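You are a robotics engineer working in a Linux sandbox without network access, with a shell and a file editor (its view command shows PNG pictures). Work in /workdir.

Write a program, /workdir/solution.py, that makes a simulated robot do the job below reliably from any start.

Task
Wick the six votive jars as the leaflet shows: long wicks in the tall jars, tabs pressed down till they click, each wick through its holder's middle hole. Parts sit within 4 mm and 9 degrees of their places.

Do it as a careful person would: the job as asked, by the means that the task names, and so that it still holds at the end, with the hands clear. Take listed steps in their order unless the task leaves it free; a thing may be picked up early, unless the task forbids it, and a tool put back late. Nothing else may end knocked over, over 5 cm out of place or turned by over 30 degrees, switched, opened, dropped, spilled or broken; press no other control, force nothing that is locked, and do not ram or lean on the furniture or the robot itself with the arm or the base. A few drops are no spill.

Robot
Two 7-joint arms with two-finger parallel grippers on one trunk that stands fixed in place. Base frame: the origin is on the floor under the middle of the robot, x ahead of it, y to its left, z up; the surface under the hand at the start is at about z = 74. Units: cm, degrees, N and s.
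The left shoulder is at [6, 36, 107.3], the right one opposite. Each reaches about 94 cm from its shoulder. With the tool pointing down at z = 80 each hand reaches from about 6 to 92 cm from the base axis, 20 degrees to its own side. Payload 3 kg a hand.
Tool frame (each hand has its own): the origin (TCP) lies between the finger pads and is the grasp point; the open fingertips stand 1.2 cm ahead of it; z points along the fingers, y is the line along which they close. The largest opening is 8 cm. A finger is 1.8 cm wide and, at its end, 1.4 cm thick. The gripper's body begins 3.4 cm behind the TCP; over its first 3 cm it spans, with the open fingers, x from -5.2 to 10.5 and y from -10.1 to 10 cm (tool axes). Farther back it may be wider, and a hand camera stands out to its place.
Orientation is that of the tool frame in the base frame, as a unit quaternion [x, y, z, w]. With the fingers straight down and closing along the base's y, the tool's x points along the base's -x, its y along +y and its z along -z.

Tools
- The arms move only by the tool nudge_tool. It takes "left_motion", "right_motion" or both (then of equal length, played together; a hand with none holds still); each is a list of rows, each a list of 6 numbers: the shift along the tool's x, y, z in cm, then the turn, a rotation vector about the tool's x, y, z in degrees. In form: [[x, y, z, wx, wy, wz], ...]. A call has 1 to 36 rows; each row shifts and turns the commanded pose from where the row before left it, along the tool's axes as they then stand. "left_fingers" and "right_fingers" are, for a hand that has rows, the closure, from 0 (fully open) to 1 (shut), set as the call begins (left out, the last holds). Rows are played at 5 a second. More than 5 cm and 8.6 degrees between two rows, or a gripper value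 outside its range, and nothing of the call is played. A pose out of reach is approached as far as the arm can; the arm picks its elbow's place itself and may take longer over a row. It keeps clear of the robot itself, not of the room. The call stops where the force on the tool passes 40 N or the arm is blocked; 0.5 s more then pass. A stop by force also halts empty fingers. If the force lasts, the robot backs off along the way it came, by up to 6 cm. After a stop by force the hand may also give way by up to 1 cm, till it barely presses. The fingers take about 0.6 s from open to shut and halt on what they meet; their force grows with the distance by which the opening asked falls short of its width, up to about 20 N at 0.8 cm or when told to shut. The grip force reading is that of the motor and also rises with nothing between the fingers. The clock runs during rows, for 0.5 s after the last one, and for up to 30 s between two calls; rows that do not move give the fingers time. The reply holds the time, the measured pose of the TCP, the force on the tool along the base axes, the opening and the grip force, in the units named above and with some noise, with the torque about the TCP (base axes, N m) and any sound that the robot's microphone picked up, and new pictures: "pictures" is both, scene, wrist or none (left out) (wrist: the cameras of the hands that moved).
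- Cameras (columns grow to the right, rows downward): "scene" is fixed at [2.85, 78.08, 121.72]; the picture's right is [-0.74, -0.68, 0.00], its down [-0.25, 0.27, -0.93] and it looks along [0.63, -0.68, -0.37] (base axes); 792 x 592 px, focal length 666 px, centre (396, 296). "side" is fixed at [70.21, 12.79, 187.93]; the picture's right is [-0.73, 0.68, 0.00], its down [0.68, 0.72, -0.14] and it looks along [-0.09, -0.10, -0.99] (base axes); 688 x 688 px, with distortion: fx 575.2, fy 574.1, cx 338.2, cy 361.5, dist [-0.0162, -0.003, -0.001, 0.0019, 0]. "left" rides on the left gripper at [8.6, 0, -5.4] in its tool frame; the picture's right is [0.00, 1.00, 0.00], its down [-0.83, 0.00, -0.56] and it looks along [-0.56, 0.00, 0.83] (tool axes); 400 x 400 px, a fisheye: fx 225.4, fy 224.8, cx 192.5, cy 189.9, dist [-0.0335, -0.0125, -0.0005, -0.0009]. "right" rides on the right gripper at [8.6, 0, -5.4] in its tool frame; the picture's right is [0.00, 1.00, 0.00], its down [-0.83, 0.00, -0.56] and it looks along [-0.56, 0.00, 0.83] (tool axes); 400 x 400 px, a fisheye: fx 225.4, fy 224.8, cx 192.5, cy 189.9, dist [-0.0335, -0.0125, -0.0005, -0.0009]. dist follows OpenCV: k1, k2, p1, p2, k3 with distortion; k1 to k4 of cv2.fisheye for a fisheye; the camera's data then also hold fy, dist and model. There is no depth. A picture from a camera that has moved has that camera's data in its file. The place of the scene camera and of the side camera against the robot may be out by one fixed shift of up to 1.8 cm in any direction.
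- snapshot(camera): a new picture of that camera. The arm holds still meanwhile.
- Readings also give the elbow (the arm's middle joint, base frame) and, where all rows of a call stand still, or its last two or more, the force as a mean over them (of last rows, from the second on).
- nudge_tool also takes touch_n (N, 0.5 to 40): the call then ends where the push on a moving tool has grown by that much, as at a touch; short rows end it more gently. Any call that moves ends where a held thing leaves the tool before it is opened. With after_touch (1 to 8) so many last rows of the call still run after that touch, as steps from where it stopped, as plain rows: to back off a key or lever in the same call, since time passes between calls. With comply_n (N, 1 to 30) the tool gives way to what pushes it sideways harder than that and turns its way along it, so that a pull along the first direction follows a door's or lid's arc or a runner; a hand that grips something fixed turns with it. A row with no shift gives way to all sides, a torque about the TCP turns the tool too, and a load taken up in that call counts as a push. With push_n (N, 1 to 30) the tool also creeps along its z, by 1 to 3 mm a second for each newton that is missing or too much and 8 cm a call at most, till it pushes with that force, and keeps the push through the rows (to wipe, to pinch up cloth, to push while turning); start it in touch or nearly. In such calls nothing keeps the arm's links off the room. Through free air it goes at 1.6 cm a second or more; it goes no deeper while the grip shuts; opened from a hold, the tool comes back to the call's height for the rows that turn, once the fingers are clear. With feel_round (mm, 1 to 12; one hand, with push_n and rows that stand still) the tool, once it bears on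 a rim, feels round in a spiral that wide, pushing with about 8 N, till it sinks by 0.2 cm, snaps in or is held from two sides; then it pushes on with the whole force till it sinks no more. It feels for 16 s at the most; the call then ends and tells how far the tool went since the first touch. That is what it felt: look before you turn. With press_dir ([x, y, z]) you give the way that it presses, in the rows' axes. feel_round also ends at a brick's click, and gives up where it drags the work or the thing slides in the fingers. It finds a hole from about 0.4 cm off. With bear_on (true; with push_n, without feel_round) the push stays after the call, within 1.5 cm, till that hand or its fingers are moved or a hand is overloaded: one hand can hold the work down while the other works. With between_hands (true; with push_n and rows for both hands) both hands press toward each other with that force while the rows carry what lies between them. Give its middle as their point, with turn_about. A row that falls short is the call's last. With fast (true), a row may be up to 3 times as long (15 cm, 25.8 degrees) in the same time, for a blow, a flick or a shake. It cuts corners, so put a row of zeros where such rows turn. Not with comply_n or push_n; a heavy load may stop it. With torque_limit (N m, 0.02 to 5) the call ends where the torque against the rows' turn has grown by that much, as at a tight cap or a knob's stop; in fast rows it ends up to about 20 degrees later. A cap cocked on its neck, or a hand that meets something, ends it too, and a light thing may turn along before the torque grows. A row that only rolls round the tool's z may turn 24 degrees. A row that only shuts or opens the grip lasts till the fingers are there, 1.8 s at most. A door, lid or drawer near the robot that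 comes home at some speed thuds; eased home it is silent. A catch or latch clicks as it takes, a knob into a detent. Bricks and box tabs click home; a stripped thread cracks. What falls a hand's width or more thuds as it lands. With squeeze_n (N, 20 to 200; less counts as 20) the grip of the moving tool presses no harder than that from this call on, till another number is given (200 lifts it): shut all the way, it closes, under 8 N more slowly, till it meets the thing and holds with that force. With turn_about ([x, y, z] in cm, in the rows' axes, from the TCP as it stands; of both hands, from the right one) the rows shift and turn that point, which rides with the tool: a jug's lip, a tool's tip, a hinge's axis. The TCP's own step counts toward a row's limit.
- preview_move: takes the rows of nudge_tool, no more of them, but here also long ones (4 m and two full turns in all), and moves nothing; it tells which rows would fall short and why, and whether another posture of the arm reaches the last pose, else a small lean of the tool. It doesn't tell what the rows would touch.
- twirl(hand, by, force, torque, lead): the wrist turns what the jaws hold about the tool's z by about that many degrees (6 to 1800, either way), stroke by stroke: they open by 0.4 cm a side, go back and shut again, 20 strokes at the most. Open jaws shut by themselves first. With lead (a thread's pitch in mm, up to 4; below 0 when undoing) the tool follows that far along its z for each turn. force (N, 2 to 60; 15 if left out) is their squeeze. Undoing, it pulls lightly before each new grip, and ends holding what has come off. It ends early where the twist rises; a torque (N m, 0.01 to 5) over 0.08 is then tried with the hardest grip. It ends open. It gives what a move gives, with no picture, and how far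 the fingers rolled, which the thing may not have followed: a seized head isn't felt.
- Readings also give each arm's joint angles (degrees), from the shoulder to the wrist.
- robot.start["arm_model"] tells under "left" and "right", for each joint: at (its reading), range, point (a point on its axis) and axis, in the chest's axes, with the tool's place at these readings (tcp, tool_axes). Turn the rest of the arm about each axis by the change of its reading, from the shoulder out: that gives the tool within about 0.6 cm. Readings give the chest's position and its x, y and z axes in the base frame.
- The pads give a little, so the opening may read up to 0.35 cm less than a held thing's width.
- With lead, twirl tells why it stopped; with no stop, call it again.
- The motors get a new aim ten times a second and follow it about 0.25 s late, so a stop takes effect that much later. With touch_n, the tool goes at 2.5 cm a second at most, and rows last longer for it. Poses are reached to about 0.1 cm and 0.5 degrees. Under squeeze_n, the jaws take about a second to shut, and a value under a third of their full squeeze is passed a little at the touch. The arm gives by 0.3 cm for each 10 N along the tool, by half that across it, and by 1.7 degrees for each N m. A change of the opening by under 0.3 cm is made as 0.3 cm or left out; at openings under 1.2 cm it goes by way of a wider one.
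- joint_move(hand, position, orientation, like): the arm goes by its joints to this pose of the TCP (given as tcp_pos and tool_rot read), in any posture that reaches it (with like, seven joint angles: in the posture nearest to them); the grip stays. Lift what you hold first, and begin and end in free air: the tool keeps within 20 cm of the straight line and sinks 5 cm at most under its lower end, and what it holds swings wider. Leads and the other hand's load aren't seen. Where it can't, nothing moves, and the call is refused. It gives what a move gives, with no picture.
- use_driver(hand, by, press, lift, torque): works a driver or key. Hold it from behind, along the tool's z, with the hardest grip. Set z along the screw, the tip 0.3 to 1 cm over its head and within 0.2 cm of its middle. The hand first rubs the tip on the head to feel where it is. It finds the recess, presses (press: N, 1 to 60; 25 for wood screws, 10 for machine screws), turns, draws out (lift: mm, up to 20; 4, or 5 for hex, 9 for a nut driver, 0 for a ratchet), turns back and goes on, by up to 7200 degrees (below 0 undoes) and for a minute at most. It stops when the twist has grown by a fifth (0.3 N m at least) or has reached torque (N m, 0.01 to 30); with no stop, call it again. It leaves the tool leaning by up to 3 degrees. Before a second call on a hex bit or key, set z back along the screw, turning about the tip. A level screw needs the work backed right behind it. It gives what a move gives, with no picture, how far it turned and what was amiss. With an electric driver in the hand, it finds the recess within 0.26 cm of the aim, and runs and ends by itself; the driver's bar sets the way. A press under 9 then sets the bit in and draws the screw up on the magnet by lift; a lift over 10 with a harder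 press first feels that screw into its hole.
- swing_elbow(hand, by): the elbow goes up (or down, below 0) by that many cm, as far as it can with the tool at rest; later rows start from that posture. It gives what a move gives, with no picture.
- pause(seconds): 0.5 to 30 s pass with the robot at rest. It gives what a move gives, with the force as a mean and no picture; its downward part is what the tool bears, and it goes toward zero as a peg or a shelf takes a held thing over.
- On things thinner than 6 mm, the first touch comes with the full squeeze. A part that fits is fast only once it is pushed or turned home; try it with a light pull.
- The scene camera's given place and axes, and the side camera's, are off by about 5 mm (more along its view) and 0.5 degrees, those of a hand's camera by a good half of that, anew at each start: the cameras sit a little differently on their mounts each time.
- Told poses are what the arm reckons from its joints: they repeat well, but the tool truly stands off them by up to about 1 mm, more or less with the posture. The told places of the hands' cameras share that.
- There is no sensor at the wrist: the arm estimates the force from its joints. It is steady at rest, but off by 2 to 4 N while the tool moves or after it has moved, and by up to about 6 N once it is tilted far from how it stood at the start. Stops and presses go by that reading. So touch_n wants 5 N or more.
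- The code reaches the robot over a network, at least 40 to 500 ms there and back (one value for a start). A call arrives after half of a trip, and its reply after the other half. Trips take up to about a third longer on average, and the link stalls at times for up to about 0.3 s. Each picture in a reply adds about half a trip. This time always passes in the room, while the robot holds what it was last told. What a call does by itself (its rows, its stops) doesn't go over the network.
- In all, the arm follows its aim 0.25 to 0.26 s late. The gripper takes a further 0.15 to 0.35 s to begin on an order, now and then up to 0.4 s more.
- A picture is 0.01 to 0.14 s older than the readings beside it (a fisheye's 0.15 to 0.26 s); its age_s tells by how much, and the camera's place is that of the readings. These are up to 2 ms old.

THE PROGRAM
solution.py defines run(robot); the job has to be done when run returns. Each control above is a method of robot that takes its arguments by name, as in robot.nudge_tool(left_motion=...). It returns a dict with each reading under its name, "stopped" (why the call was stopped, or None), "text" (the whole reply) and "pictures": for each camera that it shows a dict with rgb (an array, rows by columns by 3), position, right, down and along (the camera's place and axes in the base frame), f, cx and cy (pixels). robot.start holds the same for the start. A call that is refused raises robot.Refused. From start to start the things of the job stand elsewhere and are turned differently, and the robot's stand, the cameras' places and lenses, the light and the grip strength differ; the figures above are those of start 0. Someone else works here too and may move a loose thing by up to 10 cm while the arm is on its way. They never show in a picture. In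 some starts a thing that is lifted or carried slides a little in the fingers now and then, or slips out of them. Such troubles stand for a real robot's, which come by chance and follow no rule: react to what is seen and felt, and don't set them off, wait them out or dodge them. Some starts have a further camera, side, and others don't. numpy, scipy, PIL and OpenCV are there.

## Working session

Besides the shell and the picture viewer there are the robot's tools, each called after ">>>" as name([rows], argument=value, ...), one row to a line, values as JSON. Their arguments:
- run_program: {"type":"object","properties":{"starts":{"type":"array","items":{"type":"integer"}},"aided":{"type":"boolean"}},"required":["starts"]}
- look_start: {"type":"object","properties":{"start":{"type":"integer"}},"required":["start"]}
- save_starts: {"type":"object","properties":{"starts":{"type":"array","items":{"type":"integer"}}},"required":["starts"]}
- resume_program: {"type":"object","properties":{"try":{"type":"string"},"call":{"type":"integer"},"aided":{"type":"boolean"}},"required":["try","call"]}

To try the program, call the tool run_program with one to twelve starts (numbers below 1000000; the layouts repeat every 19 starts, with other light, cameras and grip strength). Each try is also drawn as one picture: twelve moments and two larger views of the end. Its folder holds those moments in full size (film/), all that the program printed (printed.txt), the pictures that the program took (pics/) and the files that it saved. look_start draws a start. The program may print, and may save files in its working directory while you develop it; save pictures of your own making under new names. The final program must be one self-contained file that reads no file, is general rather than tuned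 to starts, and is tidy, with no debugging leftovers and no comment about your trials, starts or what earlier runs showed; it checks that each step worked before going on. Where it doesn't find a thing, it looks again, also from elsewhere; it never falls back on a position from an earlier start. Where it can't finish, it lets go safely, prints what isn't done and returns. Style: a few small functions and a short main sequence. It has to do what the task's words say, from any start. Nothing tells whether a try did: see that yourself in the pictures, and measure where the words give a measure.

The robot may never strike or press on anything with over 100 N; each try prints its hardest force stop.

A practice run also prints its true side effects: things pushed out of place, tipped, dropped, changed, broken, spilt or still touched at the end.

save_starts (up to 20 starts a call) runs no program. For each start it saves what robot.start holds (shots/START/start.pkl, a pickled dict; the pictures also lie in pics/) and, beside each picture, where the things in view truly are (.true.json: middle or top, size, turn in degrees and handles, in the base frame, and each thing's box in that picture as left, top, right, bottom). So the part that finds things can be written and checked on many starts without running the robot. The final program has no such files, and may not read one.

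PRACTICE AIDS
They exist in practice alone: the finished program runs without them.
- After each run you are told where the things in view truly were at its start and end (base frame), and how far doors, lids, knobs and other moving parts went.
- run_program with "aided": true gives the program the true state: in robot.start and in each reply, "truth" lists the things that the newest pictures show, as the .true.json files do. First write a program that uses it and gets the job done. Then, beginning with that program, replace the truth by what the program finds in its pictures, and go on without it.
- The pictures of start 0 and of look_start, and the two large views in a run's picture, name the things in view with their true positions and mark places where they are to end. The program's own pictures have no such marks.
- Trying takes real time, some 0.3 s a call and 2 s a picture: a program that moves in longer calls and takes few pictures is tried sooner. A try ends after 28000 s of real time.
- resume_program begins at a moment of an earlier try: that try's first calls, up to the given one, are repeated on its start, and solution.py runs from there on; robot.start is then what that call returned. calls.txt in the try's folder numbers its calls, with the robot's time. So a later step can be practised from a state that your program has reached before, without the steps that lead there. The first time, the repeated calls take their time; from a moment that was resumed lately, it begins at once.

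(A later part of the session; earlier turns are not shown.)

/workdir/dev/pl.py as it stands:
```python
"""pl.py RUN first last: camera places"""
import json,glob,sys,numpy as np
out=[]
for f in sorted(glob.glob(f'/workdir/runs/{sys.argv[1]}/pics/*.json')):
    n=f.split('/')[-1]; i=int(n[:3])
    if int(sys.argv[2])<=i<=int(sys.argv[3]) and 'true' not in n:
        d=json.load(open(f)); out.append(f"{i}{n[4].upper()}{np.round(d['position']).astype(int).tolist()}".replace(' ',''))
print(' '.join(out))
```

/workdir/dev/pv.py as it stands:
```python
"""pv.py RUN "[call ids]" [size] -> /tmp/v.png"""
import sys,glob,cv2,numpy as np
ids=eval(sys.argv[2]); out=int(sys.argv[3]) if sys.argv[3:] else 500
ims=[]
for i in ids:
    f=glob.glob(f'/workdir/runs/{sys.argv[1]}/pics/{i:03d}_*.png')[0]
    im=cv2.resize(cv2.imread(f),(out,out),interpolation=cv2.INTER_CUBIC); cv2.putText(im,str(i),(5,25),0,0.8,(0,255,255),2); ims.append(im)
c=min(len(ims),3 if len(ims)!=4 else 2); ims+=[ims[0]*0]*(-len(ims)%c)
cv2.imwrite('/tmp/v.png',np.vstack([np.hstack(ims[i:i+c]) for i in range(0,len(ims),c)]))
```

```bash
cd /workdir && sed -n 860,1260p solution.py
```

```text
        wrist = self.wrist(poses)[:, None]
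        return self.scene.distance(wrist + unit(self.shoulder - wrist) * np.c_[[0, 8, 16]]).min(1) - 6.5

    def check_reach(self, *poses):
        """Asks the robot whether it can go through these poses."""
        def short(count):
            rows = self.rows(poses[:count], 40, 60)
            return "fall short" in self.robot.preview_move(**{f"{self.name}_motion": rows})["text"]

        self.other.park()
        if short(len(poses)):
            self.miss(poses[0] if short(1) else poses[-1], "a pose is out of reach")

    def route(self, goal, gap):
        """Poses that lead to a goal, or to just over it, within reach and low over whatever lies between."""
        count = int(max(apart(self.aim, goal) / 1.5, abs(goal - self.aim)[3:].max() / 4)) + 2
        way = np.linspace(self.aim, goal, count)
        excess = np.maximum(self.stretch(way) - max(REACH, *self.stretch(way[[0, -1]])), 0)
        way[:, :2] += excess[:, None] * unit(self.shoulder[:2] - way[:, :2])
        shape = [BODY, finger_balls(self.gap), finger_balls(gap)]
        if self.load:
            points = self.load.point(hull(self.load.kind))
            shape.append(np.c_[points, np.zeros(len(points))])
        lowest, way[:, 2] = way[:, 2].copy(), 115
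        for _ in range(14):
            room = np.minimum(self.room(way, np.vstack(shape)), self.forearm_room(way))
            way[:, 2] = np.maximum(way[:, 2] - np.maximum(room - CARRY_MARGIN, 0), lowest)
        way[:, 2] = maximum_filter1d(way[:, 2], 5)
        return way

    def travel(self, goal, gap=None):
        """Rises clear, and only then sets the fingers and goes on; the other arm makes way first."""
        self.other.park()
        self.parked = False
        goal = self.unwound(goal)
        way = self.route(goal, self.gap if gap is None else gap)
        rise = way[0, 2] - self.aim[2]
        if not (rise < 0.3 or self.move(way[0], step=2)) or not self.move(*way[::-2][::-1], gap=gap):
            self.miss(goal, "the arm was stopped on its way")

    def park(self):
        if not self.parked:
            self.travel(self.home)
            self.parked = True

    def untangle(self):
        """Goes back to an easy posture if the shoulder has wound itself up or the elbow has locked."""
        swing, _, roll, bend, *_ = self.reply[f"{self.name}_joint angles"]
        if abs(swing) > 100 or abs(roll) > 55 or bend < 30:
            with suppress(Miss):
                self.park()
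            self.note(self.robot.joint_move(hand=self.name, position=self.home[:3].tolist(), orientation=[0, 1, 0, 0],
                                            like=[0, 0, 0, 120, 0, 45, 0]))
            self.sync()

    def look_from(self, pose, gap=None):
        self.travel(pose, gap)
        self.play([STILL] * 2, pictures="wrist")
        return View(self.reply["pictures"][self.name], self.mount, self.gap)

    def viewpoint(self, target, yaw, tilt, reach):
        """(cost, pose) for the pose nearest to the wished one that has the target in the middle of the picture."""
        changes = lattice(range(-60, 61, 20), (-24, -12, 0, 12, 24), (0, 4, 8, 14))
        yaws, tilts, reaches = ([yaw, tilt, reach] + changes).T
        sight = CAMERA_PLACE + reaches[:, None] * CAMERA_AXES[2]
        poses = self.unwound(np.c_[target - np.einsum("nij,nj->ni", tool_axes(yaws, tilts), sight), yaws, tilts])
        room = self.room(poses, np.vstack([BODY, finger_balls(self.gap)]))
        cost = abs(changes) @ [0.03, 0.07, 0.15] + 0.3 * self.strain(poses) + 3 * np.maximum(CARRY_MARGIN - room, 0)
        return cost.min(), poses[cost.argmin()]

    def looks_from(self, poses):
        """Views from those of the poses that are reached."""
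        for pose in poses:
            with suppress(Miss):
                yield self.look_from(pose)

    def look_at(self, target, turns, tilt, reach):
        """Views of a target from several sides, as many as are in reach."""
        options = (self.viewpoint(target, heading(target - self.shoulder) + turn, tilt, reach) for turn in turns)
        return list(self.looks_from(pose for cost, pose in options if cost < np.inf))


# ---------------------------------------------------------------- choosing grips

@dataclass(frozen=True)
class Handling:
    holds: list     # a spot to grip, the width there, the yaw of the grip and its cost; the first is for fitting
    skews: tuple    # how far the fingers may turn a stray part as they close
    bites: tuple    # how far the fingertips may reach below the spot
    plays: tuple    # how much wider the fingers may be while they go over it
    release: float  # how much they open to let go; wider, they could wedge in a jar's mouth and lift it
    drop: float     # how far over its place they do so, which keeps them over the jar's rim


HANDLING = {
    "jar": Handling([((0, 0, -depth), 5.75, 0, rank / 2) for rank, depth in enumerate((0.8, 2.5, 4.5))],
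                    (), (1.2, 0.6), (2.25, 1.0), 1.2, 0),
    "wick": Handling([((0, 0, -depth), 0.16, 0, rank / 2) for rank, depth in enumerate((0.7, 2, 3.5, 5))],
                     (30, -30, 55, -55), (0.7, 0.45, 0.3, 0.2), (2.25, 1.2), 1.5, 0),
    "holder": Handling([((0, 0, -0.1), 1.35, 0, 0), ((2, 0, -0.1), 1.75, 0, 0.7), ((-2, 0, -0.1), 1.75, 0, 0.7),
                        ((3.8, 0, -0.6), 2.3, 0, 1.7), ((-3.8, 0, -0.6), 2.3, 0, 1.7), ((0, 0, 0.18), 7.0, 90, 5)],
                       (25, -25), (0.55, 0.3, 0.15, 0.06), (1.25, 0.5), 0.45, 0.9)}
TILTS = (-70, -60, -52, -45, -38, -30, -20, -10, 0, 10, 20, 30, 38, 45)


@dataclass(frozen=True, eq=False)
class Grip:
    arm: Arm
    part: Thing
    spot: tuple
    width: float
    gap: float
    skew: float
    pose: np.ndarray
    cost: float

    @property
    def load(self):
        """The part in the tool's frame, once the fingers have closed."""
        axes, part = tool_axes(*self.pose[3:]), self.part.swung(self.spot, self.skew * UP)
        return replace(part, pos=(part.pos - self.pose[:3]) @ axes, axes=axes.T @ part.axes)


def closing_yaws(part):
    """The yaws at which the fingers close squarely on a part."""
    if is_round(part) and not 5 < part.lean < 175:
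        return np.arange(0, 360, 15.0)
    return heading(long_axis(part)) + np.array([0, 180.0])


def pitch(axes, yaw):
    """How far a part is pitched about the line on which the fingers close at this yaw."""
    return np.degrees(np.arctan2(-axes[:, 2] @ level(yaw), axes[2, 2]))


@lru_cache
def pad_point(tilt, bite):
    """The middle of the pads at a given height over their lowest corner."""
    height = PAD @ tool_axes(0, tilt)[2]
    return PAD[abs(height - height.min() - bite) < 0.03].mean(0)


def pose_for(load, goal, yaw):
    """The tool pose, at about this yaw, from which a held part is let go at a goal."""
    tilt = wrap(pitch(goal.axes, yaw) - pitch(tool_axes(0, 0) @ load.axes, 0))
    if not is_round(load):
        yaw += wrap(goal.yaw - heading(tool_axes(yaw, tilt) @ load.axes[:, 0]), 180)
    foot, drop = [0, 0, -LENGTH.get(load.kind, 0)], HANDLING[family(load.kind)].drop
    return np.r_[goal.point(foot) - tool_axes(yaw, tilt) @ load.point(foot) + drop * UP, yaw, tilt]


def handling_cost(arm, poses, gap, part):
    """How awkward or tight each pose is for gripping or releasing a part; infinite where it can't be done."""
    cost = arm.strain(poses) + abs(poses[:, 4]) / 16
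    cost[abs(poses[:, 4]) > 80] = np.inf
    valid = np.isfinite(cost)
    poses = poses[valid]
    own = (distance(part, spread_out(poses, BODY[:, :3])) - BODY[:, 3]).min(1)
    body = np.min([arm.room(poses, BODY, part), arm.forearm_room(poses), own + 0.8 * (own > 0.1)], axis=0)
    fingers, beside = (arm.room(raised(poses, height), finger_balls(gap), part) for height in (0, 0.4))
    tight = [4, 12, 30] @ np.maximum([1.5 - body, 0.5 - fingers, 0.45 - beside], 0) ** 2
    cost[valid] += np.where((body > 0.3) & (fingers > 0.02), tight, np.inf)
    return cost


def grips_at(arm, part, hold, skew, bite, play):
    """The grips on one spot of a part; one that has failed there costs more, and is dropped if it fails again."""
    spot, width, turn, cost = hold
    place = part.point(spot)
    gap = width / np.cos(np.radians(skew)) + 1.8 * np.tan(np.radians(abs(skew))) + play
    poses = arm.unwound([[*place - tool_axes(yaw, tilt) @ pad_point(tilt, bite), yaw, tilt]
                         for yaw in closing_yaws(part) + turn + skew for tilt in ((0,) if turn else TILTS)])
    costs = handling_cost(arm, poses, gap, part) + cost + 0.3 * arm.parked
    costs += 5 * (1 - bite / HANDLING[family(part.kind)].bites[0]) + abs(skew) / (15 if is_round(part) else 8)
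    failures = sum((abs(wrap(poses[:, 3] - failed.pose[3], 180)) < 12) * 1 for failed in arm.scene.fumbles
                   if apart(place, failed.part.point(failed.spot)) < 1)
    costs += np.where(failures < 2, 3 * failures, np.inf)
    return [Grip(arm, part, spot, width, gap, skew, pose, cost) for pose, cost in zip(poses, costs) if cost < np.inf]


def grips(arms, part, firm=False, skew=0):
    """The ways in which a part can be taken where it lies; firm ones are those for fitting it."""
    found, handling, count = [], HANDLING[family(part.kind)], 1 if firm else None
    for arm, hold in product(arms, handling.holds[:count]):
        spot, _, lengthwise, _ = hold
        if lengthwise and (skew or part.lean > 4) or skew and arm.scene.cuts(part.swung(spot, skew * UP), part):
            continue
        options = (grips_at(arm, part, hold, skew, *way) for way in product(handling.bites[:count], handling.plays))
        found += next(filter(None, options), [])
    return found


def transfers(choices, goal):
    """(cost, grip, pose) for the ways to bring a part to a goal with one of the grips, the best first."""
    def sort(grip):
        return grip.arm.name, grip.spot, round(pitch(grip.load.axes, 0) / 3)

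    found = []
    for _, group in groupby(sorted(choices, key=sort), sort):
        group = sorted(group, key=lambda grip: grip.cost)[:3]
        arm, gap = group[0].arm, group[0].width + HANDLING[family(goal.kind)].release
        poses = arm.unwound([pose_for(group[0].load, goal, yaw) for yaw in closing_yaws(goal)])
        found += [(grip.cost + cost + abs(pose[3] - grip.pose[3]) / 300, grip, pose)
                  for pose, cost in zip(poses, handling_cost(arm, poses, gap, goal)) for grip in group if cost < np.inf]
    return sorted(found, key=lambda option: option[0])


# ---------------------------------------------------------------- looking round

SURVEY = [  # x, y and yaw of the hand for a first round of pictures, and for a second one if that isn't enough
    [(68, 15, 0), (76, 35, -90), (68, 62, -90), (68, 52, 0), (52, 62, 0), (48, 30, 0), (68, -20, 0), (52, -20, 0)],
    [(50, -8, -60), (70, -10, 90), (72, 25, 70), (70, 58, 60), (45, 60, -60), (45, 20, 60)]]


def find_jars(views, scene):
    """The upright jars on the table that most views agree on, at most three of a kind."""
    def support(jar):
        return jar.score + sum(other.score for other in jars if np.linalg.norm(other.pos - jar.pos) < 1.3)

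    places = FIELD[scene.top]
    places = places[scene.distance(places + (TABLE + 1) * UP, scene.fixed["table"], *scene.loose) > 2]
    jars = []
    for view, kind in product(views, ("tall jar", "short jar")):
        pos = places[apart(places, view.eye) < 38] + (TABLE + LENGTH[kind]) * UP
        found = scores([view], kind, pos, np.broadcast_to(np.eye(3), (len(pos), 3, 3)), 2)
        jars += [fit([view], Thing(kind, pos[index], np.eye(3)), (0.3, 0.3, 0))
                 for index in peaks(pos, found, 5, 0.12)[:4]]
    kept = []
    for jar in sorted((jar for jar in jars if jar.score > 0.3), key=support, reverse=True):
        if sum(other.kind == jar.kind for other in kept) < 3 and all(apart(jar.pos, other.pos) > 5 for other in kept):
            kept.append(jar)
    return kept


def find_board(views):
    wood = materials(views, BOARD_TOP)["wood"]
    return find_slab(views, "board", wood, ~wood)


def map_table(scene, views):
    """Finds the board, the strip, the rack, the leaflet and the jars; tells whether all are there."""
    seen, board = materials(views, BOARD_TOP), find_board(views)
    strip = board and find_slab(views, "strip", seen["wood"] & ~covered(board, 1), seen["table"])
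    rack = find_slab(views, "rack", 0.5 * seen["grey"] + seen["dark"], seen["table"])
    if not (board and strip and rack):
        return False
    scene.fixed.update(board=board, strip=strip, rack=rack, leaflet=find_leaflet(views))
    scene.top = materials(views, TABLE)["top"]
    scene.loose = find_jars(views, scene)
    return len(scene.loose) == 6


def survey(arms, scene):
    """Looks the table over from high up."""
    views = []
    for places in SURVEY:
        for x, y, yaw in places:
            views += arms[0 if y > 0 else 1].looks_from([np.array([x, y, 104, yaw, -20])])
        if map_table(scene, views):
            break
    if "board" not in scene.fixed:
        raise Unfinished("the board, the wick strip and the holder rack weren't all found")
    strip, rack = scene.fixed["strip"], scene.fixed["rack"]
    scene.loose += [holder_in_slot(rack, slot) for slot in RACK_SLOTS]
    scene.loose += [Thing("long wick", at_height(hole, STRIP_FLOOR + LENGTH["long wick"]), np.eye(3))
                    for hole in strip.point(STRIP_HOLES)]


def calibrate_camera(arm, rack):
    """Looks at the holders from all round, near and far; gives the views."""
    slot = min(rack.point(RACK_SLOTS[1:5]), key=lambda slot: apart(slot, arm.shoulder))
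    views = []
    for turns in ((-90, 0, 90), (45, -45), (70, 20, -20, -70)):
        views += arm.look_at(slot, turns, 0, 16) + arm.look_at(slot, turns[-1:], -25, 26)
        if views and calibrate(views, rack):
            return views
    raise Unfinished(f"the {arm.name} hand's camera doesn't see the holders clearly")


def count_wicks(arm):
    """Looks along the strip, from more sides until all its wicks are made out."""
    scene, views = arm.scene, []
    for turns, reach in (((-40, 40), 24), ((70, 0, -70), 21), ((20, -20), 28)):
        views += arm.look_at(scene.fixed["strip"].pos + 4 * UP, turns, 0, reach)
        scene.fixed["strip"] = strip = fit(views, scene.fixed["strip"], *CLOSELY)
        wicks = find_wicks(views, strip)
        lacking = [kind for kind in ("long wick", "short wick") for _ in range(3 - sum(w.kind == kind for w in wicks))]
        if not lacking:
            break
    scene.missing += [Thing(kind, strip.pos, np.eye(3)) for kind in lacking]
    return wicks


def take_stock(arms, scene):
    """Sets the hand cameras right, and with them measures the rack, the wicks and the board closely."""
    left, right = arms
    scene.fixed["rack"] = rack = fit(calibrate_camera(right, scene.fixed["rack"]), scene.fixed["rack"], *CLOSELY)
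    jars = [part for part in scene.loose if family(part.kind) == "jar"]
    scene.loose = jars + count_wicks(right) + [holder_in_slot(rack, slot) for slot in RACK_SLOTS]
    calibrate_camera(left, rack)
    measure_board(left)
    scene.stations = stations_of(scene.fixed["board"])


def measure_board(arm):
    """Measures the board anew, also if it has been shifted; gives the views."""
    old = arm.scene.fixed["board"]
    views = arm.look_at(old.pos, (-45, 45), -25, 25)
    board = confirm(views, old) or find_board(views + arm.look_at(old.pos, (0,), -30, 36))
    if board:
        arm.scene.move_board(replace(board, axes=turned(old.yaw + wrap(board.yaw - old.yaw, 180))))
    return views


# ---------------------------------------------------------------- searching for a lost part

def resting_ways(kind):
    """Sets of axes for the ways in which a part may lie flat or propped up."""
    for lean in RESTING_LEANS[family(kind)] + PROPPED_LEANS[family(kind)]:
        yield turned(np.arange(0, 360 if lean % 180 else 180 if kind == "holder" else 1, 12.0), lean)


def sweep(views, scene, kind, perches):
    """The resting poses for a part that all the views, or any one of them, suggest most strongly."""
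    guesses = []
    for attitudes in resting_ways(kind):
        pos = np.vstack([perches + resting(kind, np.zeros(3), axes, 0).pos for axes in attitudes])
        axes = np.repeat(attitudes, len(perches), axis=0)
        each = [scores([view], kind, pos, axes, 2) for view in views]
        for found in (np.mean(each, axis=0), *each):
            ranked = (Thing(kind, pos[index], axes[index]) for index in np.argsort(-found)[:400])
            fresh = (guess for guess in ranked if not any(alike(guess, other) for other in guesses))
            for guess in islice(filter(scene.is_free, fresh), 4):
                guesses.append(guess)
    return guesses


def locate(views, part):
    """A part's pose in all respects, from a guess at it."""
    pivot, spin = centre(part.kind), 0 if is_round(part) else 4
    flat = fit(views, part, (0.3, 0.3, 0), (0, 0, 4 if part.lean > 5 else spin), pivot=pivot)
    free = fit(views, part, (0.4, 0.4, 0.6), (6, 9, spin), part.axes, pivot, (2,) * 6 + (1,) * 3)
    best = max(flat, free, key=lambda guess: guess.score)
    return fit(views, best, (0.15, 0.15, 0.3), (2, 3, spin / 2), best.axes, pivot, (1,) * 6)


def unexplained(views, scene):
    """The views without the holders and wicks that are known, which are easily taken for another."""
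    pieces = [part.point(piece) for part in scene.things() if part.kind == "holder" for piece in HOLDER_PIECES]
    pieces += [part.point(lattice((-0.3, 0.3), (-0.3, 0.3), (0, -LENGTH[part.kind])))
               for part in scene.things() if family(part.kind) == "wick"]
    return [view.without(pieces) for view in views]


def look_alikes(part):
    """The part, and the same tipped or turned over."""
    pivot = centre(part.kind) * is_round(part)
    return [part.swung(pivot, angle * part.axes[:, 1]) for angle in (0, 20, -20, 180, 160, 200)]


def allowance(part):
    """Makes up for how little a holder stands out on a jar, and a tall jar on the board."""
    on_jar = part.kind == "holder" and part.pos[2] > POCKET_FLOOR + LENGTH["short jar"] - 0.5
    on_board = part.kind == "tall jar" and part.pos[2] > POCKET_FLOOR + LENGTH["tall jar"] - 0.5
    return 0.2 * (on_jar and part.lean < 6) + 0.15 * (on_board and part.lean < 30)


def likeliest(views, scene, guesses):
    """The parts that guesses lead to, the best first."""
    parts = filter(scene.is_free, (scene.settled(locate(views, guess)) for guess in guesses))
    parts = [replace(part, score=part.score + allowance(part)) for part in parts]
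    return [parts[index] for index in peaks([*map(middle, parts)], np.array([part.score for part in parts]), 2, 0)]


def examine(arm, guess):
    """Looks closely at what may be a lost part; gives its pose, or None if it isn't one."""
    views = unexplained(arm.look_at(middle(guess), (90, 0, -90), -10, 20), arm.scene)
    parts = likeliest(views, arm.scene, look_alikes(guess)) if views else []
    return parts[0] if parts and parts[0].score > SURELY[family(guess.kind)] else None


def nearest_arm(arms, target):
    return min(arms, key=lambda arm: arm.viewpoint(target, heading(target - arm.shoulder), -20, 28)[0] + arm.parked)


def search(arms, scene, kind, place):
    """Looks for a part round a place; tells whether it is found."""
    target = at_height(place, BOARD_TOP)
    arm = nearest_arm(arms, target)
    views = unexplained(arm.look_at(target, (0,), -30, 28) + arm.look_at(target, (-60, 60), 0, 28), scene)
    guesses = sweep(views, scene, kind, scene.perches(target, 17)) if views else []
    for guess in likeliest(views, scene, guesses)[:2]:
        part = guess.score > 0.7 * SURELY[family(kind)] and examine(arm, guess)
        if part:
            scene.loose.append(replace(part, stray=True))
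            return True
    return False


def search_table(arms, scene, part):
    """Looks for a part where it should be, and then ever farther off; tells whether it is found."""
```

```bash
cd /workdir && sed -n 1260,1660p solution.py
```

```text
    """Looks for a part where it should be, and then ever farther off; tells whether it is found."""
    places = sorted(FIELD[10::45, 10::45][scene.top[10::45, 10::45]], key=lambda place: apart(place, part.pos))
    return any(search(arms, scene, part.kind, place) for place in (middle(part), *places))


# ---------------------------------------------------------------- handling

def pick(grip):
    """Takes a part after a last look at it."""
    arm, scene = grip.arm, grip.arm.scene
    part = confirm([arm.look_from(raised(grip.pose, 5), grip.gap)], grip.part)
    if not part:
        scene.lose(grip.part)
        arm.miss(grip.pose, f"a {grip.part.kind} isn't where it was")
    scene.swap(grip.part, part)
    if apart(part.pos, grip.part.pos) > 1:
        raise Setback(f"a {part.kind} has moved")
    turn = heading(part.axes @ grip.part.axes[0])
    pose = arm.unwound(grip.pose + np.r_[part.point(grip.spot) - grip.part.point(grip.spot), turn, 0])
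    arm.settle(raised(pose, 2.5))
    deeper = 0.3 * any(apart(part.pos, failed.part.pos) < 2 for failed in scene.fumbles)
    if arm.lower(pose[2], 7, deeper) < 0.5 + deeper:
        arm.set_gap(0)
        if 0.6 * grip.width - 0.03 < arm.gap < grip.width + 0.35:
            scene.loose.remove(part)
            load = arm.into_tool(part.swung(grip.spot, grip.skew * UP))
            arm.load = arm.as_taken = load.shifted(-load.point(grip.spot)[1] * EY)
            arm.grip = replace(grip, width=arm.gap)
            return
        arm.set_gap(grip.gap)
    scene.lose(part)
    scene.fumbles.append(grip)
    raise Setback(f"the fingers didn't get hold of a {part.kind}")


def check_load(arm, view):
    """Measures the held part in the fingers, where it may have slid."""
    arm.load = arm.as_taken
    held, frame = arm.held(), turned(arm.aim[3])
    if held.kind == "holder":
        seen = fit([view], held, (0, 0.1, 0), frame=frame)
        sure = seen.score > 0.35 and apart(seen.pos, held.pos) < 0.25
    elif family(held.kind) == "jar":
        seen = fit([view], held, (0.3, 0.05, 0.3), (0, 3, 0), frame, arm.grip.spot)
        unmoved = fit([view], held, (0.03, 0.03, 0.03), blurs=(1, 1))
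        sure = seen.score > max(unmoved.score + 0.12, CLEARLY["jar"]) and np.linalg.norm(seen.pos - held.pos) < 1
    else:
        foot = Thing("tab", held.point([0, 0, -LENGTH[held.kind]]), held.axes)
        tab = fit([view], foot, (0.1, 0.4, 0), frame=view.axes.T)
        seen = held.shifted(tab.pos - foot.pos)
        sure = tab.score > CLEARLY["tab"] and np.linalg.norm(tab.pos - foot.pos) > 0.2
    if sure:
        arm.load = arm.into_tool(seen)


def release(arm, part):
    """Lets go, rises clear and notes where the part is seen then."""
    scene, arm.load = arm.scene, None
    arm.set_gap(arm.grip.width + HANDLING[family(part.kind)].release)
    scene.loose.append(part)
    seen = confirm([arm.look_from(raised(arm.aim, 5))], part)
    if not seen:
        scene.lose(part)
        raise Setback(f"a {part.kind} isn't where it was let go")
    scene.swap(part, replace(seen, stray=True))


def set_down(arm, rest, yaw):
    """Puts the held part on a free spot of the table."""
    check_load(arm, arm.look_from(raised(pose_for(arm.load, rest, yaw), 2)))
    pose = pose_for(arm.load, rest, arm.aim[3])
    arm.settle(raised(pose, 1))
    arm.lower(pose[2], 5, 0.5 + HANDLING[family(rest.kind)].drop, 0.3)
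    release(arm, rest)


def seat_jar(arm, station, yaw):
    """Lowers the held jar into its pocket, whose sloping edge guides it the last bit."""
    scene = arm.scene
    for _ in range(2):
        view = arm.look_from(raised(pose_for(arm.load, station.goal("jar", scene.fixed["board"]), yaw), 3))
        check_load(arm, view)
        board = confirm([view], scene.fixed["board"])
        if not board:
            raise Setback("the board isn't where it was")
        scene.move_board(board)
        pose = pose_for(arm.load, station.goal("jar", board), arm.aim[3])
        arm.settle(raised(pose, 1.9))
        if arm.lower(pose[2], 6, 0.6) < 1.1:
            return release(arm, station.goal("jar", board))
    raise Setback("a jar didn't go into its pocket")


def press_wick(arm, station, yaw):
    """Presses the held wick's tab into the middle of the jar's floor until it clicks."""
    board = arm.scene.fixed["board"]
    height = LENGTH[station.kinds["jar"]] + 1
    view = arm.look_from(raised(pose_for(arm.load, station.goal("wick", board), yaw), height))
    check_load(arm, view)
    station.parts["jar"] = confirm([view], station.parts["jar"], 0.1) or station.parts["jar"]
    goal = station.goal("wick", board)
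    pose, arm.heard = pose_for(arm.load, goal, arm.aim[3]), ""
    for offset in (0, 0.4, -0.4, 0.8, -0.8):
        arm.settle(moved(pose, offset * level(pose[3]) + 1.2 * UP))
        arm.lower(pose[2], 10, 1, 0.3)
        if "snap" not in arm.heard:
            arm.push_down(22)
        if "snap" in arm.heard:
            arm.load, station.parts["wick"] = None, goal
            arm.set_gap(HANDLING["wick"].release)
            return
        arm.move(raised(arm.aim, 1))
    raise Setback("a wick's tab didn't click")


def thread_holder(arm, station, yaw):
    """Sights the wick and the jar from two sides, and lowers the held holder over the wick onto the rim."""
    board = arm.scene.fixed["board"]
    above = raised(pose_for(arm.load, station.goal("holder", board), yaw), 4.4)
    sides = arm.unwound([moved(above, side * level(yaw + 90)) for side in (3.5, -3.5, 7, -7, 0)])
    sides = sides[arm.stretch(sides) < max(REACH, arm.stretch(sides)[-1] + 0.1)]
    views = list(islice(arm.looks_from(sides), 2)) or [arm.look_from(above)]
    check_load(arm, views[-1])
    station.parts = {step: confirm(views, part, 0.1, 0.25) or part for step, part in station.parts.items()}
    goal = station.goal("holder", board)
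    pose = pose_for(arm.load, goal, arm.aim[3])
    for offset in (0, 0.25, -0.25):
        arm.settle(moved(pose, offset * level(yaw) + 3 * UP))
        if arm.lower(pose[2], 5, step=0.4) < 0.5:
            return release(arm, goal)
        arm.move(raised(arm.aim, 1))
    raise Setback("a holder didn't go over its wick")


FITTING = {"jar": seat_jar, "wick": press_wick, "holder": thread_holder}


# ---------------------------------------------------------------- choosing the next move

TOPPLING = 70  # a holder that is let go at this lean falls upright


def rests(scene, part):
    """Poses on free spots that may bring a part nearer to standing upright within reach, the most useful first."""
    spots, yaws = scene.free_spots(part), (0, 45, 90, 135, 180, 225, 270, 315)
    if is_round(part):
        attitudes = [[np.eye(3)], turned(np.array(yaws), RESTING_LEANS[family(part.kind)][1])]
    else:
        attitudes = [turned(np.array(yaws), lean) for lean in (0, TOPPLING, 180)]
    for some in attitudes[:1 if part.lean < 45 else None]:
        yield from (resting(part.kind, spot, axes, TABLE) for spot in spots for axes in some)


def leads_on(arms, part, rest, goal):
    """Whether a part that is put down at a rest can be brought further from there."""
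    upright, righted = rest.lean < 5, turned(rest.yaw, TOPPLING if rest.lean > 175 else 0)
    further = goal if upright else resting(rest.kind, middle(rest), righted, TABLE)
    with arms[0].scene.supposing(part, rest):
        options = transfers(grips(arms, rest, upright), further)
    return options and (options[0][0] < EASY or not upright)


def halfway_moves(arms, scene, part, goal):
    skews = HANDLING[family(part.kind)].skews * (part.stray and len(closing_yaws(part)) == 2)
    choices = [grip for skew in (0, *skews) for grip in grips(arms, part, skew=skew)]
    for rest in rests(scene, part) if choices else ():
        for _, grip, pose in transfers(choices, rest)[:1]:
            if rest.lean < part.lean - 6 or leads_on(arms, part, rest, goal):
                yield grip, pose, rest


def direct_moves(arms, parts, goal):
    """(cost, grip, pose) for fitting each part; strays go first, then those that have the shortest way."""
    ranked = sorted(parts, key=lambda part: (not part.stray, apart(part.pos, goal.pos)))
    for arm, (rank, part) in product(arms, enumerate(ranked)):
        for cost, grip, pose in transfers(grips([arm], part, True), goal)[:1]:
            yield cost + 0.6 * rank - 3 * part.stray, grip, pose


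def moves(arms, scene, goal):
    """(grip, tool pose, pose of the part) for the ways to get on: right a fallen part, fit one, or pass one on.

    While a part lies in the way at the goal, no other is brought there.
    """
    parts = sorted((part for part in scene.loose if part.kind == goal.kind), key=lambda part: not part.stray)
    parts = [part for part in parts if part.stray and np.linalg.norm(middle(part) - middle(goal)) < 6.3] or parts
    standing = [part for part in parts if part.lean < 6]
    for part in parts:
        if part not in standing:
            yield from halfway_moves(arms, scene, part, goal)
    direct = sorted(direct_moves(arms, standing, goal), key=lambda option: option[0])
    yield from ((grip, pose, goal) for cost, grip, pose in direct if cost < EASY)
    for part in standing:
        yield from halfway_moves(arms, scene, part, goal)
    yield from ((grip, pose, goal) for _, grip, pose in direct)


def next_move(arms, scene, goal):
    """The best move that the robot says it can make; None if there is none."""
    for _ in range(20):
        with suppress(Miss):
            move = next(moves(arms, scene, goal), None)
            if move:
                grip, pose, _ = move
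                grip.arm.check_reach(grip.pose, pose)
            return move
    return None


def drag_shifts(arms, scene, holder):
    """Shifts along the table that bring a holder to where it can be gripped, the roomiest first; it may graze."""
    skip, spine = (scene.fixed["table"], holder), holder.point(lattice(span(-4, 4), [0], [0]))
    shifts = FIELD[::2, ::2][scene.inland()[::2, ::2] > 4] - at_height(holder.pos, 0)
    shifts = shifts[abs(np.linalg.norm(shifts, axis=1) - 12) < 9]
    room = scene.distance(spine + np.linspace(0.1, 1, 10)[:, None, None, None] * shifts[:, None], *skip).min(-1)
    headroom = scene.distance(holder.pos + shifts + 5 * UP, *skip)
    merit = np.minimum(headroom, 9) + 3 * np.minimum(room, 1.6).mean(0) - 0.1 * np.linalg.norm(shifts, axis=1)
    for shift in shifts[peaks(shifts, merit * (room.min(0) > 0.6), 2, 0)]:
        there = holder.shifted(shift)
        with scene.supposing(holder, there):
            grippable = grips(arms, there)
        if grippable:
            yield shift


def drags(arms, scene, holder):
    """(arm, pose, shift) for the ways to drag a holder under the shut fingertips."""
    presses = [[*holder.pos - tool_axes(yaw, tilt) @ pad_point(tilt, 0), yaw, tilt]
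               for yaw in range(0, 360, 10) for tilt in range(-40, 41, 10)]
    for shift in drag_shifts(arms, scene, holder):
        for arm in arms:
            poses = arm.unwound(presses)
            costs = np.max([handling_cost(arm, moved(poses, share * shift + 0.5 * UP), 0, holder)
                            for share in np.linspace(0, 1, 7)], axis=0)
            if costs.min() < np.inf:
                yield arm, poses[costs.argmin()], shift


def drag_clear(arms, scene):
    """Drags out a fallen holder that the fingers can't get round; tells whether there was one."""
    for holder in (part for part in scene.loose if part.kind == "holder" and part.stray):
        for arm, pose, shift in drags(arms, scene, holder):
            arm.check_reach(pose, moved(pose, shift))
            arm.travel(raised(pose, 3), 0)
            arm.settle(raised(pose, 1))
            arm.lower(pose[2], 5, 0.5)
            scene.loose.remove(holder)
            scene.missing.append(holder.shifted(shift / 2))
            arm.move(moved(arm.aim, shift), step=0.5, push_n=7, press_dir=(-UP @ arm.axes).tolist())
            arm.move(raised(arm.aim, 3))
            return True
    return False


def put_aside(arm):
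    """Sets down a part that couldn't be fitted."""
    grip = replace(arm.grip, part=arm.held(), pose=arm.aim)
    for leeway, rest in product((0, 1.5), list(rests(arm.scene, grip.part))):
        for _, _, pose in transfers([grip], rest.shifted(leeway * UP)):
            return set_down(arm, rest, pose[3])
    raise Unfinished(f"there is no room to put down a {grip.part.kind}")


# ---------------------------------------------------------------- the job

def in_place(part, goal):
    turn = 0 if is_round(part) else abs(wrap(part.yaw - goal.yaw, 180))
    return part.kind == goal.kind and np.linalg.norm(part.pos - goal.pos) < 0.6 and max(part.lean, turn) < 6


def note_progress(scene, station, step):
    """Counts a loose jar or holder that is seen in its place as fitted; a wick counts only by its click."""
    goal = station.goal(step, scene.fixed["board"])
    for part in scene.loose:
        if step != "wick" and in_place(part, goal):
            scene.loose.remove(part)
            station.parts[step] = part
            break
    return step in station.parts


def recover(arms, scene):
    """After a setback: frees the hands, and finds again what is lost."""
    for arm in arms:
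        if arm.load:
            put_aside(arm)
            measure_board(arms[0])
    while scene.missing:
        search_table(arms, scene, scene.missing.pop())
    for arm in arms:
        arm.untangle()


def advance(arms, scene, station, step):
    """Brings a part to a station, or nearer to it; tells whether there is more to be done for that."""
    recover(arms, scene)
    if note_progress(scene, station, step):
        return False
    goal = station.goal(step, scene.fixed["board"])
    if not any(part.kind == goal.kind for part in scene.loose):
        return search_table(arms, scene, goal)
    move = next_move(arms, scene, goal)
    if not move:
        return step == "holder" and drag_clear(arms, scene)
    grip, pose, rest = move
    pick(grip)
    if rest is goal:
        FITTING[step](grip.arm, station, pose[3])
    else:
        set_down(grip.arm, rest, pose[3])
    return True


def supply(arms, scene, station, step):
    """Fits one part, whatever setbacks there are on the way."""
    for _ in range(12):
        try:
            if not advance(arms, scene, station, step):
                return
        except (Setback, arms[0].robot.Refused) as setback:
            print(f"Trying again: {setback}.")
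            scene.setbacks += 1
            if scene.setbacks > MOST_SETBACKS:
                raise Unfinished("too much has gone wrong") from None


def still_there(views, part):
    seen = confirm(views, part, 0.1)
    return seen and in_place(seen, part)


def inspect(arms, scene):
    """Looks the board over, and takes back each holder that isn't seen in its place; tells whether all are."""
    views = measure_board(arms[0])
    for station in scene.stations:
        holder = station.parts.get("holder")
        if holder and not still_there(views, holder):
            closer = nearest_arm(arms, holder.pos).look_at(holder.pos, (-45, 45), -10, 20)
            if closer and not still_there(closer, holder):
                scene.missing.append(station.parts.pop("holder"))
    return not scene.missing


def in_order(scene, step):
    """The stations, tall ones first as on the leaflet, and in each row those farthest from the parts."""
    source = np.mean([part.pos for part in scene.loose if family(part.kind) == step] or [np.zeros(3)], axis=0)
    return sorted(scene.stations, key=lambda station: (-LENGTH[station.kinds["jar"]],
                                                       -apart(scene.fixed["board"].point(station.pocket), source)))


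def fit_all(arms, scene, step):
    """Does one of the leaflet's steps at each station that is ready for it, with a second round for those left."""
    for station in 2 * in_order(scene, step):
        if len(station.parts) == list(FITTING).index(step):
            supply(arms, scene, station, step)


def assemble(arms, scene):
    for step in FITTING:
        fit_all(arms, scene, step)
    if not inspect(arms, scene):
        fit_all(arms, scene, "holder")
        inspect(arms, scene)


def withdraw(arms):
    """Sets down what is still held, and takes the hands away."""
    for arm in sorted(arms, key=lambda arm: arm.parked):
        with suppress(Setback, Unfinished, arm.robot.Refused):
            if arm.load:
                put_aside(arm)
        with suppress(Setback, arm.robot.Refused):
            arm.park()


def report(scene):
    undone = [kind for station in scene.stations for step, kind in station.kinds.items() if step not in station.parts]
    print("All six jars are wicked." if scene.stations and not undone else f"Not fitted: {undone or 'any part'}")


def run(robot):
    scene = Scene()
    arms = left, right = Arm(robot, "left", scene), Arm(robot, "right", scene)
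    left.other, right.other = right, left
    try:
        survey(arms, scene)
        take_stock(arms, scene)
        assemble(arms, scene)
    except (Setback, Unfinished, robot.Refused) as trouble:
        print("Stopped:", trouble)
    withdraw(arms)
    report(scene)
```

```bash
cd /workdir && python dev/pl.py 021_start98 47 200; sed -n 60,150p runs/021_start98/calls.txt | awk '{printf "%s:%s:%s ", $1,$2,$4}'
```

```text
47L[64,2,91] 50L[52,0,90] 53L[53,-12,90] 56L[56,-8,103] 59L[62,24,101] 61L[60,18,101] 65L[72,47,92] 74L[59,11,91] 82L[58,11,92] 85L[62,52,91] 93L[60,21,91] 100_[68,-6,97] 100_[65,3,94] 101_[60,21,100] 101L[60,21,92] 102_[72,-10,94] 103_[59,4,98] 103_[73,-18,88] 104_[53,23,90] 105_[75,-24,91] 105L[77,57,87] 106_[52,14,93] 106_[75,-25,91] 107_[50,4,93] 108_[50,-7,89] 109_[60,24,94] 109_[59,17,94] 110_[60,20,95] 110_[51,-11,89] 111_[59,14,94] 111_[58,7,94] 112_[58,10,95] 112_[52,-15,89] 113_[52,35,92] 113_[51,28,92] 113L[60,29,86] 114_[51,32,92] 114_[52,-19,88] 115_[50,25,92] 115_[49,19,92] 116_[50,22,92] 116_[53,-23,90] 117_[49,16,92] 117_[48,9,92] 118_[48,12,92] 118_[61,23,102] 118_[60,18,101] 121L[59,29,89] 125L[62,30,103] 127L[64,43,99] 130L[60,16,99] 133L[67,12,99] 135L[61,22,98] 137L[71,28,98] 141L[68,20,97] 143L[60,29,97] 146L[69,37,97] 149L[62,33,103] 152L[63,47,99] 154L[61,20,99] 157L[67,20,98] 159L[60,29,97] 161L[69,37,97] 165L[67,12,98] 167L[61,22,98] 169L[71,28,98] 173L[63,13,103] 175L[68,26,99] 177L[58,1,99] 180L[65,-8,92] 182L[68,3,94] 184L[83,-1,97] 188L[66,10,98] 190L[61,20,98] 192L[71,25,98] 195L[77,46,95] 197L[76,21,95] 199L[74,13,91]
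60:165.4:nudge_tool 61:167.2:nudge_tool 62:168.4:nudge_tool 63:169.2:nudge_tool 64:170.2:nudge_tool 65:171.2:preview_move 66:175.2:nudge_tool 67:176.2:nudge_tool 68:177.1:nudge_tool 69:177.9:nudge_tool 70:179.5:nudge_tool 71:181.4:nudge_tool 72:182.6:nudge_tool 73:186.5:nudge_tool 74:187.5:nudge_tool 75:188.5:nudge_tool 76:189.4:nudge_tool 77:191.1:nudge_tool 78:192.7:nudge_tool 79:194.0:nudge_tool 80:194.8:nudge_tool 81:195.9:nudge_tool 82:196.3:preview_move 83:200.9:nudge_tool 84:201.9:nudge_tool 85:202.8:nudge_tool 86:203.6:nudge_tool 87:205.2:nudge_tool 88:207.2:nudge_tool 89:208.3:nudge_tool 90:212.1:nudge_tool 91:213.1:nudge_tool 92:214.1:nudge_tool 93:214.9:nudge_tool 94:216.3:nudge_tool 95:217.4:nudge_tool 96:219.2:nudge_tool 97:220.5:nudge_tool 98:221.3:nudge_tool 99:222.3:nudge_tool 100:223.4:nudge_tool 101:226.8:nudge_tool 102:227.8:nudge_tool 103:232.1:nudge_tool 104:233.1:nudge_tool 105:240.2:nudge_tool 106:241.2:nudge_tool 107:273.3:nudge_tool 108:274.3:nudge_tool 109:279.8:nudge_tool 110:280.8:nudge_tool 111:286.2:nudge_tool 112:287.3:nudge_tool 113:299.7:nudge_tool 114:302.5:nudge_tool 115:303.5:nudge_tool 116:309.0:nudge_tool 117:310.0:nudge_tool 118:315.6:nudge_tool 119:316.6:nudge_tool 120:321.9:nudge_tool 121:327.6:nudge_tool 122:328.6:nudge_tool 123:332.8:nudge_tool 124:333.8:nudge_tool 125:340.9:nudge_tool 126:342.0:nudge_tool 127:373.9:nudge_tool 128:375.0:nudge_tool 129:380.4:nudge_tool 130:381.4:nudge_tool 131:386.9:nudge_tool 132:387.9:nudge_tool 133:400.1:nudge_tool 134:402.5:nudge_tool 135:403.6:nudge_tool 136:409.0:nudge_tool 137:410.0:nudge_tool 138:415.4:nudge_tool 139:416.4:nudge_tool 140:420.5:nudge_tool 141:425.4:nudge_tool 142:426.4:nudge_tool 143:430.6:nudge_tool 144:431.6:nudge_tool 145:438.7:nudge_tool 146:439.7:nudge_tool 147:472.4:nudge_tool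 148:473.4:nudge_tool 149:476.9:nudge_tool 150:477.9:nudge_tool 
```

```bash
cd /workdir && python dev/pv.py 021_start98 "[105,113,121,125,127,130,133,135,137]" 480
```

```text
(no output)
```

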